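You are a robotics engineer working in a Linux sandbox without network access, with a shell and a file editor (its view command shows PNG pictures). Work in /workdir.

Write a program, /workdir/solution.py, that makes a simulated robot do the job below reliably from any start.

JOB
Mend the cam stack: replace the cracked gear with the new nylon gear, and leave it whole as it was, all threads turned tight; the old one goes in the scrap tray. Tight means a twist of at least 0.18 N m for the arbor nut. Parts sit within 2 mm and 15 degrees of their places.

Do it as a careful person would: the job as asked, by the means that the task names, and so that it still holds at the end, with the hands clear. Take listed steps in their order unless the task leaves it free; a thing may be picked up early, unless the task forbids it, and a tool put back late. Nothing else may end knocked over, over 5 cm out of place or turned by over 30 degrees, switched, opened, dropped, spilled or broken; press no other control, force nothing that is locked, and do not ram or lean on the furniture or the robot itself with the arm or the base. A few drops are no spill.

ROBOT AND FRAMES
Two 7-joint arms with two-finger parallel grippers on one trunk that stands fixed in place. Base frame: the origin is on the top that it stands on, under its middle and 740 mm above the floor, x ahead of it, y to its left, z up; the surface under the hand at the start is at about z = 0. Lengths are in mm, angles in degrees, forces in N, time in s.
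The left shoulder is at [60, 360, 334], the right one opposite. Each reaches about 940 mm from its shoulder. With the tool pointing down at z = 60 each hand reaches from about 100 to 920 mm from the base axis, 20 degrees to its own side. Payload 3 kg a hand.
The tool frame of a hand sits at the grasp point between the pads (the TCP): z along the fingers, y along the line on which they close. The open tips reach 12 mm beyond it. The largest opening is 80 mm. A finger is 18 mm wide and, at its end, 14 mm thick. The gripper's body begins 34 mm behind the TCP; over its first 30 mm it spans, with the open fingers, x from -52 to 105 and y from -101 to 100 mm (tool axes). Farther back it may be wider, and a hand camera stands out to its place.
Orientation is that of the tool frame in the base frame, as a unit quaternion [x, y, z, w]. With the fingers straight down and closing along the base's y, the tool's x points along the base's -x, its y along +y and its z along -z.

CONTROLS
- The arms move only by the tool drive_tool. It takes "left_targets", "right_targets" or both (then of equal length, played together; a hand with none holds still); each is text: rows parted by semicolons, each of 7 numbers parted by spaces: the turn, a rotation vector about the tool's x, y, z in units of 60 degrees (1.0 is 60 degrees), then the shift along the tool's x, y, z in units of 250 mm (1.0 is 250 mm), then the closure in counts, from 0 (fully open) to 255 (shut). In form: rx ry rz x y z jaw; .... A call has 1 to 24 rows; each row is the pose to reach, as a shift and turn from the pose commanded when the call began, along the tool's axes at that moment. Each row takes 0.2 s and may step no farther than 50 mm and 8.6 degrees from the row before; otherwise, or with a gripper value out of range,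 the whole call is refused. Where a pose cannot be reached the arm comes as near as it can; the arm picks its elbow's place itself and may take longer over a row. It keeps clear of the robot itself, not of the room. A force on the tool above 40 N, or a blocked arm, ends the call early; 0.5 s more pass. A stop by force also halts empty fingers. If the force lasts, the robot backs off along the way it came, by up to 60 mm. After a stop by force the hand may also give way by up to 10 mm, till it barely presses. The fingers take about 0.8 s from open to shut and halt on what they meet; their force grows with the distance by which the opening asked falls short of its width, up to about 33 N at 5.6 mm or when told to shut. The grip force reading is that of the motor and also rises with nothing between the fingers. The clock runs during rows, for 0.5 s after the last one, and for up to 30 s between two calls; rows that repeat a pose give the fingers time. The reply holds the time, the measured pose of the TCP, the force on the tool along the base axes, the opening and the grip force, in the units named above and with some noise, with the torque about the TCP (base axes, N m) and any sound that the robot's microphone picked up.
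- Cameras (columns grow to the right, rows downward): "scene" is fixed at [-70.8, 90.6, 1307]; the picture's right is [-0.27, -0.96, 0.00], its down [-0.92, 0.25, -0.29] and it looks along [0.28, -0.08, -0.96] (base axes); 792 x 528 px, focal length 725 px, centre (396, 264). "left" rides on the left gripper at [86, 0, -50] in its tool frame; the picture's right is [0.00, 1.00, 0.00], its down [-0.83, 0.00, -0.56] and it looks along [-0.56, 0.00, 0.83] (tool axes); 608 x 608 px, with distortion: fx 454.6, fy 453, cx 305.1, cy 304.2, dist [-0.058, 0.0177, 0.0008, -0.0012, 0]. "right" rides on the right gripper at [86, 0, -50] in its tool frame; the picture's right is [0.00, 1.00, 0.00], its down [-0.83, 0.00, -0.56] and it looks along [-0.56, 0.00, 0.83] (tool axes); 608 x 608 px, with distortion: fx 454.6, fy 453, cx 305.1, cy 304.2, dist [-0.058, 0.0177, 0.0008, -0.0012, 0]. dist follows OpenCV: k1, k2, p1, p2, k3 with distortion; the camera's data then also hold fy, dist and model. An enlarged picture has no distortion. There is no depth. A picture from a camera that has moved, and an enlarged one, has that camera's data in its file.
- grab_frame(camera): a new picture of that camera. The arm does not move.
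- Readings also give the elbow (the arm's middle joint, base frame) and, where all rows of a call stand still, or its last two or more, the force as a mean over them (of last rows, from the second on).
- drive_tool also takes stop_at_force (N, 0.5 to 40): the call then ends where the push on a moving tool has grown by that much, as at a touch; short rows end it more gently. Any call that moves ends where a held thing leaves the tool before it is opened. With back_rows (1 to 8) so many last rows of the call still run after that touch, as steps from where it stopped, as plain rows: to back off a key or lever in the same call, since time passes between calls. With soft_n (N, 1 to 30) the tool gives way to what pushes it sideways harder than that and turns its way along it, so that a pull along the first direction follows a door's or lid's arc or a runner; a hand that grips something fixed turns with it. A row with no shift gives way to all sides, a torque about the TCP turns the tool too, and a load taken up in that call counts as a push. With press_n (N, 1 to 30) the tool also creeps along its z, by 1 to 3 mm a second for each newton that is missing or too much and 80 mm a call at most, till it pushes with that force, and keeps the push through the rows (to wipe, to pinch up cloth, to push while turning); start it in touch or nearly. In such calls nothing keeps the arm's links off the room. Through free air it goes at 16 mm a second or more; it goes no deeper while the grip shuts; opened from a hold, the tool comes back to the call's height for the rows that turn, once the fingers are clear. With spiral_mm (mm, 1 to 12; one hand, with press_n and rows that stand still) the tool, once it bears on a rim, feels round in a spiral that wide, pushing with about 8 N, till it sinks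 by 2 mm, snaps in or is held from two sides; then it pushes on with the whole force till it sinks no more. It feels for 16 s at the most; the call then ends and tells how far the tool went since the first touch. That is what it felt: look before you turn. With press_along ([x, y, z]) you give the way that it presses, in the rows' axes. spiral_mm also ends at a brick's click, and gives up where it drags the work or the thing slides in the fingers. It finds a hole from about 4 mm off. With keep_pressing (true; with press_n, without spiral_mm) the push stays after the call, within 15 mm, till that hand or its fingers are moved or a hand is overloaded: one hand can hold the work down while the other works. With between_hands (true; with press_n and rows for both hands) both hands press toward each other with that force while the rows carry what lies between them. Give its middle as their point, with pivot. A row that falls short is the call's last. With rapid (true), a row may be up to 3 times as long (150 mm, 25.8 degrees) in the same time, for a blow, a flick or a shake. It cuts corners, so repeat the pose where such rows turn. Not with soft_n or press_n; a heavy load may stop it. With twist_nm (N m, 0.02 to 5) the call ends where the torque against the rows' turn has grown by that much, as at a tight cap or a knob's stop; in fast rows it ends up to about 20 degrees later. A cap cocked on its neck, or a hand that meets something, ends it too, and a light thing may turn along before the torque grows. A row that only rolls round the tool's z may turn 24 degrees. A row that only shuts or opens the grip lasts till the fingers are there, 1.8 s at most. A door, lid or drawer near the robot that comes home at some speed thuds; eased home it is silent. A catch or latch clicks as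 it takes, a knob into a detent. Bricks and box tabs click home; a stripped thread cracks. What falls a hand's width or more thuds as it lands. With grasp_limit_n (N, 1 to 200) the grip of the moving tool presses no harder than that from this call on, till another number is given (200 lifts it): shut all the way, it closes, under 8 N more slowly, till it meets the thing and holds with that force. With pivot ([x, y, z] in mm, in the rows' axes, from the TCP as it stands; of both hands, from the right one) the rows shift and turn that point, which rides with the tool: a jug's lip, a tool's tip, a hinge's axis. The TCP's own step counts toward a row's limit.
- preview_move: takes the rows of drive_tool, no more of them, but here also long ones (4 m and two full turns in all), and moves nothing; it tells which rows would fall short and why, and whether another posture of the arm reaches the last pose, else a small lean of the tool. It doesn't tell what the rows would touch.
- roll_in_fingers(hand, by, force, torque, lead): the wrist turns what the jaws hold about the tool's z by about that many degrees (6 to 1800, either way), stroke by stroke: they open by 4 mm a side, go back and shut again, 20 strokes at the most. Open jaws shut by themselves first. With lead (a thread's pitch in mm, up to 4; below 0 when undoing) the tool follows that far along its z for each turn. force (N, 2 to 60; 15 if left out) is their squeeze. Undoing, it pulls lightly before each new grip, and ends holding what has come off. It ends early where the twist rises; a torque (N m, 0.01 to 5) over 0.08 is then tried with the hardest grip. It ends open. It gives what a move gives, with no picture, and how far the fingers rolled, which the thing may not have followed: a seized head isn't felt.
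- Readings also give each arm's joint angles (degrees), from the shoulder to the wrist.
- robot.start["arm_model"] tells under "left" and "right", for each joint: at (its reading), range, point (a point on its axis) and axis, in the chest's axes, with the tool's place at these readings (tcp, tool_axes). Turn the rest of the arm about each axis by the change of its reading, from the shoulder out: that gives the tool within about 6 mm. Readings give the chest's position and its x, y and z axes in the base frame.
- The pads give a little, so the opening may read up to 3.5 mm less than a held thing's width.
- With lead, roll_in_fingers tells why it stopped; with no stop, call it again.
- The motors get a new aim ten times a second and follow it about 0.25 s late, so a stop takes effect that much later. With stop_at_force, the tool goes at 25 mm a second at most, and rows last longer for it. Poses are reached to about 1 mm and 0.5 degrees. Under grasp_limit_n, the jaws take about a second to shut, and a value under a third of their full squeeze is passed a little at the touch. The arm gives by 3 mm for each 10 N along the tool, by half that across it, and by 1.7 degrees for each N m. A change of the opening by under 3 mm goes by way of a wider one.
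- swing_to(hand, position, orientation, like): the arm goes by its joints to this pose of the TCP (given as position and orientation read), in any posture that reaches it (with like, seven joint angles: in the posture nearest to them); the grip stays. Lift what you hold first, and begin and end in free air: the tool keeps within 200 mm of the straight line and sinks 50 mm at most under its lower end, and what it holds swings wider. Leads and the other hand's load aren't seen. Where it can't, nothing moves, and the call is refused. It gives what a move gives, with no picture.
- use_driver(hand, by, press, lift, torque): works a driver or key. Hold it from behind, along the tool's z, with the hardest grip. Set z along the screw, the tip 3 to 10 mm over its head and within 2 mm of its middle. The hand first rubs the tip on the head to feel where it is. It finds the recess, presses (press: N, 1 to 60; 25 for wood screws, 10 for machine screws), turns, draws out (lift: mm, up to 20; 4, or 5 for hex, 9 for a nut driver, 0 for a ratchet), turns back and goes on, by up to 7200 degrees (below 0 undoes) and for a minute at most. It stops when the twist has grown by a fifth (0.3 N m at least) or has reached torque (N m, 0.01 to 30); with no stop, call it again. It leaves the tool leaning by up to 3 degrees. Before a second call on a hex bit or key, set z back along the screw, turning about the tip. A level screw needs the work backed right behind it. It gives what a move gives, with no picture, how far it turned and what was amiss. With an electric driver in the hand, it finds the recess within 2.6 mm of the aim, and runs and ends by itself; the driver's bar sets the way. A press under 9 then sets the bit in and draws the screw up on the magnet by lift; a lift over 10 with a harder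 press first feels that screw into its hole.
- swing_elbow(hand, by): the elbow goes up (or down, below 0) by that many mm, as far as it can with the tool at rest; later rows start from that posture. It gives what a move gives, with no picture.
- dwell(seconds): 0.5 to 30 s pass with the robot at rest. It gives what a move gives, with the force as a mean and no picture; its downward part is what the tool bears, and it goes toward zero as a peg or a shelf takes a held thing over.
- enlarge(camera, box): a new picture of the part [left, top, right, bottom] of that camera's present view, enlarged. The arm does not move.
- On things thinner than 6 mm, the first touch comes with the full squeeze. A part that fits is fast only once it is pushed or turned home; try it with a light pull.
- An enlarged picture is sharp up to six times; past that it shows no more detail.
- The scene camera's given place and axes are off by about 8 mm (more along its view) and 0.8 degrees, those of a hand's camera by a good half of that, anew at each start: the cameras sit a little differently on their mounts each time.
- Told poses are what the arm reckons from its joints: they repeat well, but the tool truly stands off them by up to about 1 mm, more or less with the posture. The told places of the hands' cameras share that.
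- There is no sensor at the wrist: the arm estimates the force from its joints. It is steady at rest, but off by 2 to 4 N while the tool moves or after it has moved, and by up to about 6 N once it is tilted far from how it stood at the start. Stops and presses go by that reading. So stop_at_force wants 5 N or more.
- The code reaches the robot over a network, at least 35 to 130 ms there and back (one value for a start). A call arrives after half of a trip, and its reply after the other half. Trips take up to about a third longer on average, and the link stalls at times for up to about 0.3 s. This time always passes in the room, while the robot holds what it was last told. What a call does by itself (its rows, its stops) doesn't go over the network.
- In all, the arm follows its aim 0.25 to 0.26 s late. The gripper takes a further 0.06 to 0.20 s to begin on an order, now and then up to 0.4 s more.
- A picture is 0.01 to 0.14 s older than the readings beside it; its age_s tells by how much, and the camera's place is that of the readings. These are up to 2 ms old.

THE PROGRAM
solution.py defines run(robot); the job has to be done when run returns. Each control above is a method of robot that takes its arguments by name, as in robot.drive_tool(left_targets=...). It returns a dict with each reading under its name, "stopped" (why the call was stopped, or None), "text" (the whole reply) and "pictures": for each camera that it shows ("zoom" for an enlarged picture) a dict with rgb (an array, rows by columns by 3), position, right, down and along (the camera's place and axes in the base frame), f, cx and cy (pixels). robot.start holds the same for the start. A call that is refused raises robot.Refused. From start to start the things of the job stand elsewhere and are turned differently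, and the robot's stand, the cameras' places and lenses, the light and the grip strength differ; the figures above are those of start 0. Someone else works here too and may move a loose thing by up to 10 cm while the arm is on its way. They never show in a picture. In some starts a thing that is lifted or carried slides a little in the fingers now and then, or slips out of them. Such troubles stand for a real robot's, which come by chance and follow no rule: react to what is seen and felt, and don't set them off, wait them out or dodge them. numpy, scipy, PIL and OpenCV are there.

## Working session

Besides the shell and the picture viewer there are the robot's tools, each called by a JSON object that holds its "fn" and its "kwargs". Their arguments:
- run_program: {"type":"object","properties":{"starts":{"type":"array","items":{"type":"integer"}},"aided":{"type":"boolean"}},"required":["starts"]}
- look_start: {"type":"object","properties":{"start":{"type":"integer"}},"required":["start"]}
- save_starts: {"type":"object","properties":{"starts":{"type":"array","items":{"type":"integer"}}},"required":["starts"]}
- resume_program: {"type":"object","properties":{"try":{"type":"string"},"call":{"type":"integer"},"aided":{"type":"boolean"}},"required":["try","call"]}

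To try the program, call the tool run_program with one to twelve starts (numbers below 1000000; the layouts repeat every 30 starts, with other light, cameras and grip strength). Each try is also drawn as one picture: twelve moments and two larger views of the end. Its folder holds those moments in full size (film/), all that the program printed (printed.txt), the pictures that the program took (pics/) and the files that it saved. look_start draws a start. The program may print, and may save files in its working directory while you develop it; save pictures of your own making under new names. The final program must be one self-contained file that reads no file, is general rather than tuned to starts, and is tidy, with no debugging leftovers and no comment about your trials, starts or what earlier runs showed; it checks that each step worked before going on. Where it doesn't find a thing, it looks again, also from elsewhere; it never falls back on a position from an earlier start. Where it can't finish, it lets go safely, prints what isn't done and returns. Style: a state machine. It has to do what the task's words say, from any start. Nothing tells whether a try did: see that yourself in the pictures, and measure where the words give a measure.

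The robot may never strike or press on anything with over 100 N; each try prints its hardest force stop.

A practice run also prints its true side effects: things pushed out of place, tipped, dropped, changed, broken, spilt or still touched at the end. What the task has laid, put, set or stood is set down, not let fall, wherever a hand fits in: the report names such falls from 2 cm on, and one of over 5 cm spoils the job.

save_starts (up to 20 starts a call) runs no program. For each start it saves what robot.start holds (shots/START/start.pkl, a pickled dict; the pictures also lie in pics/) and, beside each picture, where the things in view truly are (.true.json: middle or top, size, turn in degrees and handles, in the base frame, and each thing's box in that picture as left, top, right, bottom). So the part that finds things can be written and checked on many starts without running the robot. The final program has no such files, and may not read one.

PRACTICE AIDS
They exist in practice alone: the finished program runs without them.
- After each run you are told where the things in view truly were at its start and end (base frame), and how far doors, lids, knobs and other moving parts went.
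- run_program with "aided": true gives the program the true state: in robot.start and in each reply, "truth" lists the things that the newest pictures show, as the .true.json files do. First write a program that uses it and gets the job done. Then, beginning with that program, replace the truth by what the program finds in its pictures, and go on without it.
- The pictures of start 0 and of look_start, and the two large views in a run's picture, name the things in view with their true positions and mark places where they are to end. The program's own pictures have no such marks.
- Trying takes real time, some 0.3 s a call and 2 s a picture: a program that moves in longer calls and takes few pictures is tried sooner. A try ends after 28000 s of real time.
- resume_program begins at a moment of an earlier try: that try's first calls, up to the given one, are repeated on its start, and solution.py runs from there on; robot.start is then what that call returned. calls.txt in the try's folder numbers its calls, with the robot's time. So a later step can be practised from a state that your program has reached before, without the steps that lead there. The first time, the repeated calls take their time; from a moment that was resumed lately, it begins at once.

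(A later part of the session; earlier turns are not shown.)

View /tmp/m.png

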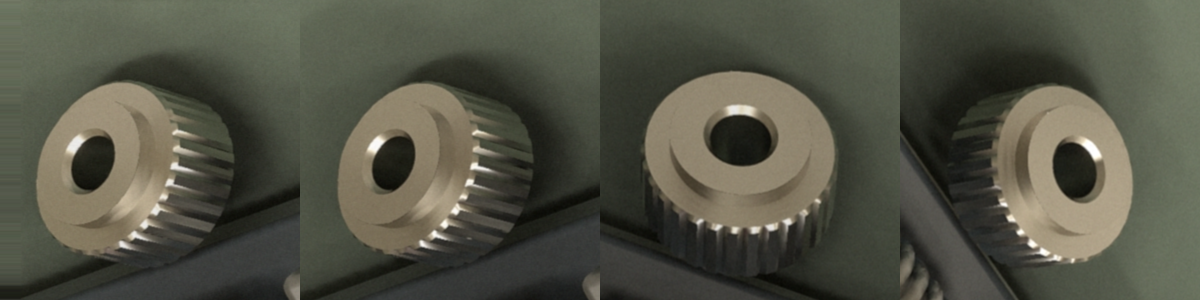

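```bash
cd /workdir && md5sum solution.py && wc -l src/*.py && cat src/2_models.py
```

```text
309b74fffd74601b5f497a013fbf3daa  solution.py
  110 src/1_geometry.py
  159 src/2_models.py
  340 src/3_vision.py
  226 src/4_arm.py
  233 src/5_bench.py
  701 src/6_job.py
 1769 total
# -------------------------------------------------------------------------------- shapes
# An edge model is an array of point pairs: a point on an edge and its close neighbour.
# A thing's origin is under its middle; the flat of a bore or of the arbor faces -x.

def straight(start, end, count):
    start, end = np.array(start, float), np.array(end, float)
    points = start + np.linspace(0.08, 0.92, count)[:, None] * (end - start)
    return np.stack([points, points + 0.05 * (end - start) / norm(end - start)], axis=1)


def contour(radius, z, count, span=math.pi):
    """Edge round the z axis; the radius is a number or a function of the angle in radians."""
    angle = np.linspace(-span, span, count, endpoint=False)[:, None] + [0, 0.002]
    r = radius(angle) if callable(radius) else radius
    return np.stack([r * np.cos(angle), r * np.sin(angle), np.full_like(angle, z)], axis=2)


def polygon(points, z, count):
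    return np.vstack([straight((*a, z), (*b, z), count)
                      for a, b in zip(points, points[1:] + points[:1])])


def rectangle(x0, x1, y0, y1, z, count):
    return polygon([(x0, y0), (x1, y0), (x1, y1), (x0, y1)], z, count)


def bore(z):
    return np.vstack([contour(6.33, z, 36, span=2.25), straight((-4.34, -4.5, z), (-4.34, 4.5, z), 24)])


def teeth(angle):
    from_crest = abs((np.degrees(angle) - 0.5) % 10 - 5)
    return 23.48 + 2.57 * np.clip(0.5 + (2.5 - from_crest) / 2.17, 0, 1)


class Thing:
    """Something on the bench: its edges, points on its surface and, once found, its pose."""

    def __init__(self, name, colour, radius, height, edges, surface):
        self.name, self.colour = name, colour
        self.radius, self.height = radius, height
        self.edges, self.surface = edges, surface
        self.pose = None

    def middle(self, pose):
        return carry(pose, [0, 0, self.height / 2])


class Part(Thing):
    """A round part of the stack.

    width is what the jaws read when they hold it. Its rim repeats every period degrees;
    each face is given as the edges of that rim and the edges that do not repeat.
    """

    def __init__(self, name, colour, radius, height, width, period, top, underside):
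        surface = np.vstack([contour(r, z, 24)[:, 0] for r in (radius, radius / 2) for z in (0, height)])
        super().__init__(name, colour, radius, height, np.vstack(top), surface)
        self.width, self.period = width, period
        self.top, self.underside = top, underside
        self.box = np.array([[(-radius, -radius, 0), (radius, radius, height)]], float)
        self.overturn = shift(z=height) @ turn(x=180)

    def lying(self, pose):
        """The frame under the middle of whichever face is down."""
        return pose if tilt(pose) < 90 else pose @ self.overturn

    def lies_on(self, thing):
        middle = carry(inv(thing.pose), self.middle(self.pose))
        return np.all(abs(middle[:2]) < thing.surface[:, :2].max(axis=0) + self.radius - 3)


def make_cam(colour, count, lobes):
    def outline(angle):
        return 21.13 + 3 * lobes(count * angle)
    pointer = polygon([(-8, 0), (-17, 3.25), (-17, -3.25)], 11, 14)
    return Part(colour + " cam", colour, 24, 11, 45.9, 360 / count,
                (contour(outline, 11, 131), np.vstack([bore(11), pointer])),
                (np.vstack([contour(outline, 3, 131), contour(18, 0, 30)]), bore(0)))


def make_gear(name, colour):
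    return Part(name, colour, 26, 18, 51.2, 10,
                (np.vstack([contour(teeth, 12, 151), contour(12.45, 18, 30)]), bore(18)),
                (contour(teeth, 0, 151), bore(0)))


def make_nut():
    faces = [(contour(13.2, z, 80), contour(4.73, z, 40)) for z in (15, 0)]
    return Part("arbor nut", "steel", 14, 15, 27.4, 0, *faces)


def make_holder():
    edges = [rectangle(-47.05, 47.05, -59.1, 59.1, 15.9, 30),
             rectangle(26, 41.5, 28.1, 37.8, 35.9, 12), rectangle(26, 41.5, -37.8, -28.1, 35.9, 12)]
    surface = [grid(np.linspace(-48, 48, 13), np.linspace(-60, 60, 16), [14]),
               grid([26, 34, 42], np.linspace(-42, 42, 12), [26, 37]),
               grid([-6, 6], [-6, 6], np.linspace(24, STUD_TOP, 10))]
    return Thing("arbor holder", "slate", 77, 32, np.vstack(edges), np.vstack(surface))


def make_tray():
    rim = rectangle(-50, 50, -55, 55, 18, 24)
    surface = [rim[:, 0], rectangle(-46, 46, -51, 51, 18, 12)[:, 0], grid([-47, 47], [-52, 52], [18])]
    return Thing("scrap tray", "red", 75, 18, rim, np.vstack(surface))


CAMS = [
    ("red", 9, lambda a: 0.5 - 0.5 * np.tanh(2.5 * np.cos(a)) / math.tanh(2.5)),
    ("blue", 3, lambda a: abs(np.sin(a / 2))),
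    ("green", 4, lambda a: np.maximum(0, np.cos(a)) ** 3),
    ("black", 6, lambda a: 0.5 + 0.5 * np.cos(a)),
]
BOARD_TOP = 11.0
TRAY_FLOOR = 4.0
COLLAR_TOP = 22.0
SHOULDER = 81.3
STUD_TOP = 96.0
PITCH = 1.25
TIGHT = 0.18

CAMERA_MOUNT = shift(86, 0, -50) @ turn(y=-34.2) @ turn(z=90)
FULLY_OPEN = 80.0
GAPE = 16.0
TIP_GAP = 1.6
FOREARM = np.array([[(-62, -70, -390), (62, 145, 62)]], float)


def pad_edges(opening):
    """Outline of the two dark finger pads as the hand camera sees it, in the tool frame."""
    pad = np.vstack([straight(start, end, count) for start, end, count in [
        ((8.8, 9.37, -5.9), (8.7, 9.65, 8.3), 20), ((7.65, 9.65, 10.4), (7.4, 0, 10.5), 16),
        ((8.8, 8.04, -5.9), (-8.3, 8.04, -5.9), 12), ((-8.3, 8.04, -5.9), (-8.7, 0, -5.6), 12),
        ((-8.7, 0, -5.6), (-8.8, 0, 0.9), 8)]]) + [0, opening / 2, 0]
    return np.vstack([pad, pad * [1, -1, 1]])


def finger_boxes(opening):
    inner = opening / 2
    return np.array([[(-9.3, min(ys), z0), (9.3, max(ys), z1)]
                     for z0, z1, thick in [(-6, 12, 15), (-18, -6, 21), (-36, -18, 27)]
                     for ys in [(inner, inner + thick), (-inner, -inner - thick)]])


def hand_boxes(opening):
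    """Fingers and the way that they close, palm, cable, camera, its stalk and wrist, in the tool frame."""
    body = [[(-30, -102, -100), (30, 102, -34)], [(-52, -60, -130), (-30, 60, -42)],
            [(70, -18, -82), (108, 18, -40)], [(30, -8, -110), (72, 8, -62)],
            [(-65, -75, -260), (75, 75, -105)]]
    return np.vstack([finger_boxes(opening), finger_boxes(opening - GAPE)[:2], body])


def grip_pose(heading, slant):
    """Tool pose, in a part's frame, that takes its rim with the fingertips just above its foot."""
    lean = math.radians(slant)
    reach = TIP_GAP + 12 * math.cos(lean) + 9 * math.sin(lean)
    return turn(z=heading) @ shift(-1.2 * math.sin(lean), 0, reach) @ attitude(0, slant)
```

```bash
cd /workdir && cat src/3_vision.py
```

```text
# -------------------------------------------------------------------------------- seeing

class View:
    """An undistorted picture of a hand camera, with the tool's pose at that moment."""

    def __init__(self, arm, picture):
        self.arm, self.tool = arm, arm.pose
        self.opening = float(arm.read("width"))
        self.rgb = np.asarray(picture["rgb"], np.float32)
        self.tone = np.sqrt(self.rgb + 8) * 16
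        self.focal = picture["f"]
        self.centre = np.array([picture["cx"], picture["cy"]])
        self.size = self.rgb.shape[0]
        self.hidden = np.zeros(self.rgb.shape[:2], np.uint8)
        self.fields = {}
        axes = np.transpose([picture["right"], picture["down"], picture["along"]])
        self.tool[:3, :3] = Rotation.from_matrix(axes).as_matrix() @ CAMERA_MOUNT[:3, :3].T

    @property
    def camera(self):
        return self.tool @ self.arm.mount

    def pixels(self, seen):
        """Where points that are given in the camera's frame show."""
        return seen[..., :2] / np.maximum(seen[..., 2:], 1) * self.focal + self.centre

    def project(self, points):
        return self.pixels(carry(inv(self.camera), points))

    def looks_onto(self, pose):
        """Whether the camera sees the pose's x-y plane from above, and not edge-on."""
        eye = place(inv(pose) @ self.camera)
        return eye[2] > 0.3 * norm(eye)

    def hide(self, points):
        """Leave the outline of a convex body out of all fits."""
        hull = cv2.convexHull(np.clip(self.project(points), -9000, 9000).astype(np.int32))
        cv2.fillConvexPoly(self.hidden, hull, 1)
        self.fields = {}

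    def hide_fingers(self):
        for box in finger_boxes(self.opening):
            self.hide(carry(self.tool, corners([box + [[-1], [1]]])))

    def shows(self, pixels, border=3):
        inside = np.all((pixels > border) & (pixels < self.size - 1 - border), axis=-1)
        column, row = np.moveaxis(np.clip(pixels, 0, self.size - 1).astype(int), -1, 0)
        return inside & (self.hidden[row, column] == 0)

    def trace(self, seen):
        """Pixels and unit normals of edges that are given in the camera's frame."""
        pixels = self.pixels(seen)
        along = pixels[:, 1] - pixels[:, 0]
        return pixels[:, 0], along[:, ::-1] * [1, -1] / (norm(along, axis=1, keepdims=True) + 1e-12)

    def field(self, cell):
        """Edge directions as doubled angles, on a grid of about that many pixels a cell."""
        size = int(np.clip(round(self.size / cell / 8) * 8, 32, self.size))
        if size not in self.fields:
            small = cv2.GaussianBlur(cv2.resize(self.tone, (size, size), interpolation=cv2.INTER_AREA), (0, 0), 0.7)
            gx, gy = cv2.Scharr(small, -1, 1, 0) / 32, cv2.Scharr(small, -1, 0, 1) / 32
            power = (gx * gx + gy * gy).sum(axis=2)
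            weight = 1 / (power + 6 * np.median(power) + 6)
            weight *= cv2.resize(self.hidden, (size, size), interpolation=cv2.INTER_NEAREST) == 0
            self.fields[size] = np.dstack([weight * term.sum(axis=2) for term in (gx * gx - gy * gy, 2 * gx * gy)])
        return self.fields[size], size / self.size

    def match(self, edges, poses, reach, grain):
        """Slide each pose across the line of sight to where its edges fit; best first."""
        camera = self.camera
        back = inv(camera)
        field, zoom = self.field(grain * self.focal / carry(back, place(poses[0]))[2])
        span = math.ceil(reach / grain)
        padded = np.pad(field, [(span, span), (span, span), (0, 0)])
        windows = sliding_window_view(padded, (2 * span + 1, 2 * span + 1), axis=(0, 1))
        found = []
        for pose in poses:
            seen = carry(back @ pose, edges)
            pixels, normals = self.trace(seen)
            cells = ((pixels + 0.5) * zoom).astype(int)
            inside = np.all((cells >= 0) & (cells < len(field)), axis=1)
            scores = np.tensordot(doubled(normals[inside]), windows[cells[inside, 1], cells[inside, 0]], 2)
            row, column = np.unravel_index(scores.argmax(), scores.shape)
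            across = np.array([column - span, row - span, 0]) / zoom / self.focal * seen[:, 0, 2].mean()
            found.append((scores.max(), shift(*camera[:3, :3] @ across) @ pose))
        return [pose for _, pose in sorted(found, key=lambda entry: -entry[0])]

    def edges_near(self, seen, reach):
        """For each model edge the nearest strong edge of the picture, its normal and a weight."""
        pixels, normals = self.trace(seen)
        scale = self.focal / seen[:, 0, 2].mean()
        span = max(reach * scale, 1.5)
        steps = np.arange(-span - 1, span + 1.01, 0.5)
        line = (pixels[:, None] + steps[:, None] * normals[:, None]).astype(np.float32)
        smooth = cv2.GaussianBlur(self.tone, (0, 0), 1.1)
        profile = cv2.remap(smooth, line[..., 0], line[..., 1], cv2.INTER_LINEAR, borderMode=cv2.BORDER_REPLICATE)
        slope, steps = norm(profile[:, 2:] - profile[:, :-2], axis=2), steps[2:-2]
        before, here, after = slope[:, :-2], slope[:, 1:-1], slope[:, 2:]
        merit = np.sqrt(here) * (here >= before) * (here >= after) * np.exp(-0.7 * (steps / span) ** 2)
        best = np.arange(len(merit)), merit.argmax(axis=1)
        peak = 0.25 * (before[best] - after[best]) / (before[best] - 2 * here[best] + after[best] - 1e-6)
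        found = pixels + (steps[best[1]] + np.clip(peak, -0.5, 0.5))[:, None] * normals
        weight = np.clip(here[best] / 5 - 0.2, 0, 1) * (merit[best] > 0) * self.shows(pixels)
        return found, normals / scale, weight

    def agreement(self, edges, pose, grain):
        """How well the edges that should show do show, from 0 to 1."""
        seen = carry(inv(self.camera) @ pose, edges)
        pixels, normals = self.trace(seen)
        shown = self.shows(pixels)
        field, zoom = self.field(grain * self.focal / max(seen[:, 0, 2].mean(), 20))
        column, row = ((pixels[shown] + 0.5) * zoom).astype(int).T
        return (field[row, column] * doubled(normals[shown])).sum() / max(shown.sum(), 0.4 * len(shown))


def doubled(normals):
    x, y = normals.T
    return np.c_[x * x - y * y, 2 * x * y].astype(np.float32)


def adjust(sights, leeway, reaches):
    """Robust fit of parameters; sights(parameters) lists views with edges in their camera's frame."""
    values = np.zeros(len(leeway))
    stiffness = np.diag((0.5 / np.array(leeway, float)) ** 2)
    for reach in reaches:
        targets = [view.edges_near(seen, reach) for view, seen in sights(values)]

        def misfit(trial):
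            return np.concatenate([((view.pixels(seen[:, 0]) - found) * normals).sum(axis=1)
                                   for (view, seen), (found, normals, _) in zip(sights(trial), targets)])

        error = misfit(values)
        slopes = np.array([(misfit(values + 0.01 * unit) - error) / 0.01 for unit in np.eye(len(values))])
        trust = np.concatenate([weight for _, _, weight in targets])
        for _ in range(4):
            weighted = slopes * trust / (1 + (4 * error / reach) ** 2)
            change = -np.linalg.solve(weighted @ slopes.T + stiffness, weighted @ error + stiffness @ values)
            values, error = values + change, error + change @ slopes
    return values


LEVEL = (9, 9, 0.3, 0.02, 0.02, 9)
STEADY = (9, 9, 9, 0.4, 0.4, 0.4)
FREE = (9, 9, 9, 15, 15, 15)
FOUND = 0.5
SURE = 0.62
CERTAIN = 0.72


def fit_pose(view, edges, pose, leeway, reaches=(1.6, 1.2, 0.8, 0.5, 0.4)):
    """Refine a pose; returns how well it agrees with the view, and the pose."""
    back = inv(view.camera)
    fitted = nudge(pose, adjust(lambda step: [(view, carry(back @ nudge(pose, step), edges))], leeway, reaches))
    return view.agreement(edges, fitted, 0.62 * reaches[-1]), fitted


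def best_of(fits):
    return max(fits, key=lambda fit: fit[0])


def fit_level(view, thing, guess, reach, spin):
    """Fit a thing that stands level within reach and spin of the guess."""
    guesses = [guess @ turn(z=angle) for angle in np.arange(-spin, spin + 1, 2.0)]
    rough = view.match(thing.edges, guesses, reach, 1.6 if reach > 20 else 1.0)[0]
    return fit_pose(view, thing.edges, shift(z=place(guess)[2] - place(rough)[2]) @ rough, LEVEL,
                    (5, 3, 2, 1.4, 1, 1))


def fit_face(view, part, face, guess, reach):
    """Fit one face of a part that lies about as the guess does, but spun by any angle."""
    edges, key = np.vstack(face), face[1]
    if not part.period:
        # A plain ring hardly shows its tilt, so it keeps close to that of the guess.
        return fit_pose(view, edges, view.match(edges, [guess], reach, 0.25)[0], STEADY, (0.5, 0.3, 0.4))
    spun = [guess @ turn(z=spin) for spin in np.arange(0, part.period, 2.5)]
    pose = fit_pose(view, edges, view.match(edges, spun, reach, 0.6)[0], FREE)[1]
    pose = view.match(key, [pose @ turn(z=spin) for spin in np.arange(0, 360, part.period)], 1, 0.3)[0]
    keyed = fit_pose(view, key, pose, (1, 1, 0.1, 0.1, 0.1, 60), (1, 0.7, 0.5))[1]
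    return fit_pose(view, edges, pose @ turn(z=part.period * round(yaw(inv(pose) @ keyed) / part.period)), FREE)


def leanings(view, part, guess, reach):
    """A few distinct ways in which a plain ring of the part's size may lie near the guess."""
    rim, key = part.top
    ring = np.vstack([contour(np.median(norm(rim[:, 0, :2], axis=1)), rim[0, 0, 2], 60),
                      contour(norm(key[0, 0, :2]) - 0.4, key[0, 0, 2], 20)])
    centred = guess @ shift(z=part.height / 2)
    sight = place(centred) - place(view.camera)
    guesses = [shift(*sight * depth) @ centred @ turn(x, y) @ shift(z=-part.height / 2)
               for x, y, depth in grid(range(-48, 49, 6), range(-48, 49, 6), (-0.1, -0.05, 0, 0.05))
               if math.hypot(x, y) < 50]
    picked = []
    guesses = [pose for pose in guesses if view.looks_onto(pose @ shift(z=part.height))]
    for pose in view.match(ring, guesses or [guess], reach, 1.3)[:120]:
        if all(tilt(inv(other) @ pose) > 11 for other in picked):
            picked.append(pose)
    if part.period:
        return picked[:5]
    # A plain ring shows its tilt well only where that is steep.
    fitted = [fit_pose(view, part.edges, view.match(part.edges, [pose], 3, 0.6)[0], FREE)[1] for pose in picked[:5]]
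    return picked[:5] + [pose for pose in fitted if tilt(pose) > 20]


def fit_part(view, part, guess, reach, either_face=True):
    """Fit a part near the guess however it leans; returns the agreement and the pose."""
    faces = [(part.top, np.eye(4), 0), (part.underside, part.overturn, 0.06)]
    if not (either_face and part.period):
        faces = [faces[tilt(guess) > 90]]

    def fits(guesses, within, leaning_doubt):
        for lying, (face, flip, doubt) in itertools.product(guesses, faces):
            score, pose = fit_face(view, part, face, lying @ flip, within)
            score *= view.looks_onto(part.lying(pose) @ shift(z=part.height))
            leaning = min(tilt(part.lying(pose)), 20) / 20
            yield score - doubt * (len(faces) > 1) - leaning * leaning_doubt, pose

    guess = part.lying(guess)
    sight = place(guess) - place(view.camera)
    doubt = 0 if part.period else 0.15
    plain = best_of(fits([shift(*sight * depth) @ guess for depth in (-0.025, 0, 0.025)], reach, doubt))
    if plain[0] > CERTAIN + 0.05:
        return plain
    return best_of([plain, *fits([levelled(guess)], reach, doubt), *fits(leanings(view, part, guess, reach), 3, doubt)])


def calibrate_on_pads(view):
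    """Correct the camera's mount by where the finger pads show in a whole view."""
    arm, edges = view.arm, pad_edges(view.opening)
    offsets = grid((0, -7, 7), (0, -7, 7), sorted(range(-28, 29), key=abs))
    guesses = [view.camera @ shift(*offset) @ turn(z=roll) @ inv(arm.mount)
               for offset in offsets for roll in (0, -0.8, 0.8, -1.6, 1.6)]
    rough = view.match(edges, guesses, 8, 0.5)[0]
    score, seen_at = fit_pose(view, edges, rough, (5, 5, 5, 0.2, 0.2, 0.2), (1, 0.7, 0.5, 0.4))
    if score < 0.55:
        raise Setback("the %s camera does not show the finger pads" % arm.side)
    arm.mount = inv(seen_at) @ view.camera
    arm.pad_view = view


def calibrate_on_thing(arm, views, edges, pose):
    """Refine the mount and a level thing's pose together from views of it; returns the pose."""
    mount, pads = arm.mount, pad_edges(arm.pad_view.opening)

    def sights(values):
        back = inv(nudge(mount, values[:6]))
        strays = values[12:].reshape(-1, 3)
        return [(arm.pad_view, carry(back, pads))] + [
            (view, carry(back @ inv(view.tool) @ shift(*stray) @ nudge(pose, values[6:12]), edges))
            for view, stray in zip(views, strays)]

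    leeway = [2, 2, 2, 0.4, 0.4, 0.4, 9, 9, 0.1, 0.02, 0.02, 3] + [0.15] * (3 * len(views))
    values = adjust(sights, leeway, (3, 2, 1.2, 0.8, 0.6, 0.5))
    arm.mount = nudge(mount, values[:6])
    return nudge(pose, values[6:12])


CELL = 2.0
PLAN = np.stack(np.meshgrid(np.arange(0, 680, CELL), np.arange(-600, 620, CELL), indexing="ij"), axis=2)
# Colours as log ratios against the board's: red over green, blue over green, and brightness.
COLOURS = {"red": (0.85, 0.0, None), "blue": (-0.14, 0.47, None), "green": (-0.31, -0.27, None),
           "yellow": (0.37, -0.69, None), "white": (0.18, 0.12, 0.75), "black": (0.15, 0.15, -0.5),
           "slate": (0.09, 0.26, -0.2), "steel": (0.18, 0.12, None)}


def disc(inner, outer):
    """Averaging kernel for the plan, over a ring of these radii."""
    span = np.arange(-math.ceil(outer / CELL), math.ceil(outer / CELL) + 1) * CELL
    radius = np.hypot(*np.meshgrid(span, span))
    ring = (radius >= inner) & (radius <= outer)
    return ring.astype(np.float32) / ring.sum()


def peaks(merit, size, least):
    """Places of the plan where the merit is the highest within about that size, best first."""
    best = (merit >= cv2.dilate(merit, np.ones((int(size),) * 2, np.uint8))) & (merit > least)
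    return PLAN[best][np.argsort(-merit[best])].tolist()


class Plan:
    """A whole view laid onto the level of the board, with colours relative to the board's."""

    def __init__(self, view):
        self.view = view
        colours, self.seen = self.lay(BOARD_TOP)
        smooth = cv2.GaussianBlur(colours, (0, 0), 1.2)
        green = 1.5 * smooth[..., 1] - smooth[..., 0] - 0.5 * smooth[..., 2]
        patches = self.seen & (green > np.percentile(green[self.seen], 93) - 0.11)
        patches = cv2.morphologyEx(patches.astype(np.uint8), cv2.MORPH_OPEN, np.ones((7, 7), np.uint8))
        count, labels, stats, _ = cv2.connectedComponentsWithStats(patches)
        self.board = np.isin(labels, [k for k in range(1, count) if stats[k, cv2.CC_STAT_AREA] > 1500])
        self.reference = np.median(colours[self.board if self.board.any() else self.seen], axis=0)

    def lay(self, level):
        pixels = self.view.project(np.dstack([PLAN, np.full(PLAN.shape[:2], level)])).astype(np.float32)
        logs = np.log(cv2.GaussianBlur(self.view.rgb, (0, 0), 0.9) + 4)
        colours = cv2.remap(logs, pixels[..., 0], pixels[..., 1], cv2.INTER_LINEAR, borderMode=cv2.BORDER_REPLICATE)
        return colours, self.view.shows(pixels)

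    def likeness(self, colour, level):
        colours, seen = self.lay(level)
        colours -= self.reference
        *hue, light = COLOURS[colour]
        chroma = colours[..., [0, 2]] - colours[..., [1]]
        along, across = chroma @ hue / norm(hue), abs(chroma @ [hue[1], -hue[0]]) / norm(hue)
        like = np.clip((along - 0.8 * across) / norm(hue) * 1.5, 0, 1)
        if norm(hue) < 0.3:
            like *= np.clip((0.6 - along) / 0.2, 0, 1)
        if light:
            like *= np.clip(colours.mean(axis=2) / light, 0, 1.2) ** 2
        return (like * seen).astype(np.float32), seen

    def by_colour(self, thing, allowed):
        """Places where a patch of the thing's colour and size stands out, best first."""
        like, seen = self.likeness(thing.colour, BOARD_TOP + 11)
        size = min(thing.radius, 54)

        def mean_over(inner, outer):
            kernel = disc(inner, outer)
            return cv2.filter2D(like, -1, kernel) / np.maximum(cv2.filter2D(np.float32(seen), -1, kernel), 0.4)

        merit = mean_over(0.3 * size, 0.8 * size) - mean_over(1.2 * size, 1.2 * size + 9)
        return peaks(merit * (allowed & (cv2.filter2D(np.float32(seen), -1, disc(0, size)) > 0.92)), size, 0.08)

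    def by_shape(self, part, allowed):
        """Places where edges run round as a part's rim and its bore do, best first."""
        colours, seen = self.lay(BOARD_TOP + 12)
        gx, gy = np.gradient(colours, axis=(0, 1))
        power = (gx * gx + gy * gy).sum(axis=2)
        weight = seen / (power + 8 * np.median(power[seen]))
        field = [np.float32(weight * term.sum(axis=2)) for term in (gx * gx - gy * gy, 2 * gx * gy)]

        def roundness(inner, outer):
            kernel = disc(inner, outer)
            angle = 2 * np.arctan2(*(np.indices(kernel.shape) - len(kernel) // 2)[::-1])
            return sum(cv2.filter2D(term, -1, kernel * wave(angle)) for term, wave in zip(field, (np.cos, np.sin)))

        merit = np.minimum(roundness(0.9 * part.radius - 1, part.radius + 1), roundness(3, 7))
        return peaks(merit * allowed, part.radius, 0.2)
```

```bash
cd /workdir && cat src/5_bench.py
```

```text
# ----------------------------------------------------------------------------- the bench

class Bench:
    """What is known of the things, and which room they leave the hands."""

    def __init__(self, arms):
        self.arms = arms
        self.holder, self.tray, self.nut = make_holder(), make_tray(), make_nut()
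        self.old_gear, self.new_gear = make_gear("cracked gear", "yellow"), make_gear("nylon gear", "white")
        self.cams = [make_cam(*cam) for cam in CAMS]
        self.things = [self.holder, self.tray, self.new_gear, self.old_gear, *self.cams, self.nut]
        self.stack = [self.old_gear, *self.cams, self.nut]
        self.board = None
        self.bumps = []
        mast = [grid(range(-30, 91, 15), (-45, -22, 0, 22, 45), (40, 70, 100))]
        mast += [contour(28, z, 10)[:, 0] + [60 - z / 3, 0, 0] for z in range(130, 600, 40)]
        columns = [contour(72, z, 20)[:, 0] + arm.shoulder * [1, 1, 0] for arm in arms for z in range(10, 420, 40)]
        self.mast, self.robot_body = np.vstack(mast), np.vstack(mast + columns)

    def missing(self):
        away = self.stack + [arm.load for arm in self.arms]
        return [thing for thing in self.things if thing.pose is None and thing not in away]

    def loose(self):
        return [thing for thing in self.things if isinstance(thing, Part) and thing.pose is not None]

    def strays(self):
        """Loose parts that lie on the holder or in the tray and do not belong there."""
        return [part for part in self.loose() if not (part is self.old_gear and self.is_scrapped())
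                and (part.lies_on(self.holder) or part.lies_on(self.tray))]

    def seat(self, level):
        """Pose of the part that has so many parts of the stack below it."""
        return self.holder.pose @ shift(z=COLLAR_TOP + sum(part.height for part in self.stack[:level]))

    def is_scrapped(self):
        if self.old_gear.pose is None or self.tray.pose is None:
            return False
        inside = inv(self.tray.pose) @ self.old_gear.lying(self.old_gear.pose)
        return np.all(abs(place(inside) - [0, 0, TRAY_FLOOR]) < [22, 27, 5]) and tilt(inside) < 10

    def on_board(self, points, margin=0):
        pose, half = self.board
        return np.all(abs(carry(inv(pose), points)[..., :2]) < half - margin, axis=-1)

    def set_board(self, plans):
        area = np.any([plan.board for plan in plans], axis=0)
        count, labels, stats, _ = cv2.connectedComponentsWithStats(area.astype(np.uint8))
        if count < 2:
            raise Setback("the board is not in view")
        largest = labels == 1 + stats[1:, cv2.CC_STAT_AREA].argmax()
        centre, _, angle = cv2.minAreaRect(PLAN[largest].astype(np.float32))
        pose = shift(*centre, BOARD_TOP) @ turn(z=(angle + 45) % 90 - 45)
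        self.board = pose, abs((PLAN[largest] - centre) @ pose[:2, :2]).max(axis=0) + 3

    def obstacles(self, but=()):
        """Points on all that an arm must not touch; the leaflet leans back behind the board."""
        points = [np.empty((0, 3)), *self.bumps]
        if self.board:
            pose, half = self.board
            leaflet = grid([half[0] + 15], np.arange(-half[1], half[1], 20), range(0, 270, 22))
            points.append(carry(pose, leaflet + leaflet[:, 2:] * [0.42, 0, 0]))
        points += [carry(thing.pose, thing.surface) for thing in self.things
                   if thing.pose is not None and thing not in but]
        if self.holder.pose is not None and self.holder not in but:
            points += [carry(self.seat(level), part.surface) for level, part in enumerate(self.stack)]
        return np.vstack(points)

    def free_spots(self, part):
        """Places on the board with room for the part."""
        board, half = self.board
        rows = [np.r_[size - 30, np.arange(size - 48, 40 - size, -26), 30 - size] for size in half]
        spots = carry(board, grid(*rows, [0]))
        points = self.obstacles()
        low = points[points[:, 2] < 60, :2]
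        if self.tray.pose is not None:
            low = np.vstack([low, place(self.tray.pose)[:2]])
        return [spot for spot in spots if norm(low - spot[:2], axis=1).min() > part.radius + 18]

    def headroom(self, points):
        ground = BOARD_TOP * self.on_board(points) if self.board else BOARD_TOP
        return (points[:, 2] - ground).min()

    def hide_stack(self, view, levels):
        """Hide the arbor and the lowest parts on it."""
        view.hide(carry(self.holder.pose, np.vstack([contour(13.5, z, 12)[:, 0] for z in (16, COLLAR_TOP)])))
        self.hide_arbor(view, COLLAR_TOP)
        for level, part in enumerate(self.stack[:levels]):
            view.hide(carry(self.seat(level), part.surface))

    def hide_arbor(self, view, above):
        if above < STUD_TOP:
            radius = 6.3 if above < SHOULDER else 4
            view.hide(carry(self.holder.pose, np.vstack([contour(radius, z, 12)[:, 0] for z in (above, STUD_TOP)])))


def sweep(start, goal, swing, floor):
    """Tool poses from start to goal, with the heading turning by swing, no lower than floor."""
    leans = [rotvec(inv(attitude(heading_of(pose), 0)) @ pose) for pose in (start, goal)]
    haste = 3 if abs(swing) > 75 else 1
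    poses = []
    for share in np.linspace(0, 1, 31):
        lean = leans[0] * max(0, 1 - haste * share) + leans[1] * max(0, 1 - haste * (1 - share))
        x, y, z = place(start) + share * (place(goal) - place(start))
        poses.append(shift(x, y, max(z, floor)) @ attitude(heading_of(start) + share * swing, 0) @ turn(*lean))
    return poses


# Poses of the right arm (x, y, z, heading, slant): in free air over the bench, and out of the way.
HUB = (440, -170, 370, -90, 0)
HOME = (400, -400, 500, -110, 0)


class Pilot:
    """Takes the arms from place to place, one at a time, clear of everything known."""

    def __init__(self, bench):
        self.bench = bench
        self.at_rest = set()

    def room(self, arm, tool, opening, points, laden=True):
        """Least distance of the hand, its load and the forearm from the points, and of the hand from the robot."""
        around = np.vstack([points, self.bench.robot_body])
        room = gaps(tool, hand_boxes(opening), around).min()
        if arm.load and laden:
            room = min(room, gaps(tool @ arm.hold, arm.load.box, around).min())
        return gaps(arm.chain.forearm(tool), FOREARM, points).min(initial=room) if room > 0 else room

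    def ease(self, arm, tools, opening, points, laden=False):
        """1 or more for poses with room and joint travel to spare, 0 or less for unfit ones."""
        ease, hand = math.inf, corners(hand_boxes(opening))
        for tool in tools:
            ease = min(ease, (self.room(arm, tool, opening, points, laden) - 1) / 8)
            if ease <= 0 or self.bench.headroom(carry(tool, hand)) < -0.5:
                return 0
            joints, margin = arm.chain.solve(tool)
            if tilt(tool) < 150:
                margin = min(margin, joints[5] - 8)  # a slanted hand needs a bent wrist to be steered
            wrist = place(arm.chain.forearm(tool))
            other_shoulder = norm((wrist - arm.shoulder * [1, -1, 1])[:2])
            mast = norm(self.bench.mast - wrist, axis=1).min()
            ease = min(ease, (margin - 4) / 14, (other_shoulder - 250) / 50, (mast - 70) / 50)
        return ease

    def route(self, arm, goal):
        """Legs of the lowest clear way to the goal."""
        start, points = arm.aim.pose, self.bench.obstacles()
        change = (arm.chain.solve(goal)[0] - arm.read("joint angles")) * arm.chain.axes[:, 2]
        expected = change[[0, 2, 4, 6]].sum()
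        swing = expected + wrap(heading_of(goal) - heading_of(start) - expected)
        opening = arm.load.width if arm.load else arm.opening
        hand = corners(hand_boxes(opening))

        def room(tool):
            return min(self.room(arm, tool, opening, points), self.bench.headroom(carry(tool, hand)))

        wanted = min(18, room(start) - 1, room(goal) - 1)
        for floor in np.arange(min(start[2, 3], goal[2, 3]), 560, 15):
            path = sweep(start, goal, swing, floor)
            if all(room(tool) >= wanted for tool in path):
                return [[start, path[0]], path, [path[-1], goal]]
        return None

    def travel(self, arm, goal, onward=()):
        """Go to the goal if it and the onward poses are in reach; False if not."""
        legs = self.route(arm, goal)
        if not legs or not arm.can_follow([*legs[1][::2], goal, *onward]):
            return False
        arm.follow(*legs)
        return True

    @staticmethod
    def station(arm, x, y, z, heading, slant):
        """A pose that is given for the right arm and mirrored for the left one."""
        side = -np.sign(arm.shoulder[1])
        return shift(x, side * y, z) @ attitude(side * heading, slant)

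    def untangle(self, arm):
        """Take the arm up into free air and swing it, by its joints, into its upright posture."""
        hub = self.station(arm, *HUB)
        self.at_rest.discard(arm)
        arm.raise_elbow()
        if not self.travel(arm, hub):
            for aloft in (shift(60, 0, 90) @ arm.pose, shift(*place(hub)) @ attitude(heading_of(arm.pose), 0)):
                self.travel(arm, aloft)
        if arm.pose[2, 3] < 300:
            arm.feel(shift(z=330 - arm.pose[2, 3]) @ arm.aim.pose, 5, force=15)
        if arm.pose[2, 3] < 200:
            raise Setback("the %s arm cannot rise" % arm.side)
        arm.swing(hub)

    def rest(self, arm):
        """Take the arm out of the way."""
        if arm in self.at_rest:
            return
        home = self.station(arm, *HOME)
        if arm.pose[2, 3] < 390 or not self.travel(arm, home):
            self.untangle(arm)
            self.travel(arm, home)
        self.at_rest.add(arm)

    def call(self, arm):
        """Give this arm the bench to itself."""
        for other in self.bench.arms:
            if other is not arm:
                self.rest(other)
        if arm in self.at_rest:
            self.untangle(arm)
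        arm.raise_elbow()

    def fitting(self, arm, choices, opening, points):
        """The first few choices that are easy for the arm, then the first few tight ones."""
        for least, most in [(1, math.inf), (0, 1)]:
            yield from itertools.islice(
                (poses for poses in choices if least < self.ease(arm, poses, opening, points, laden=True) <= most), 8)

    def go(self, arms, choices, opening, but=()):
        """Take an arm to the first pose of one of the choices, whose other poses it can reach too.

        Earlier arms and choices are preferred. Returns the arm and the choice, or None.
        """
        points = self.bench.obstacles(but)
        for arm, afresh in itertools.product(arms, (False, True)):
            for count, poses in enumerate(self.fitting(arm, choices, opening, points)):
                if count == 0:
                    (self.untangle if afresh else self.call)(arm)
                if not arm.load:
                    arm.opening = opening
                if self.travel(arm, poses[0], poses[1:]):
                    return arm, poses
        return None
```

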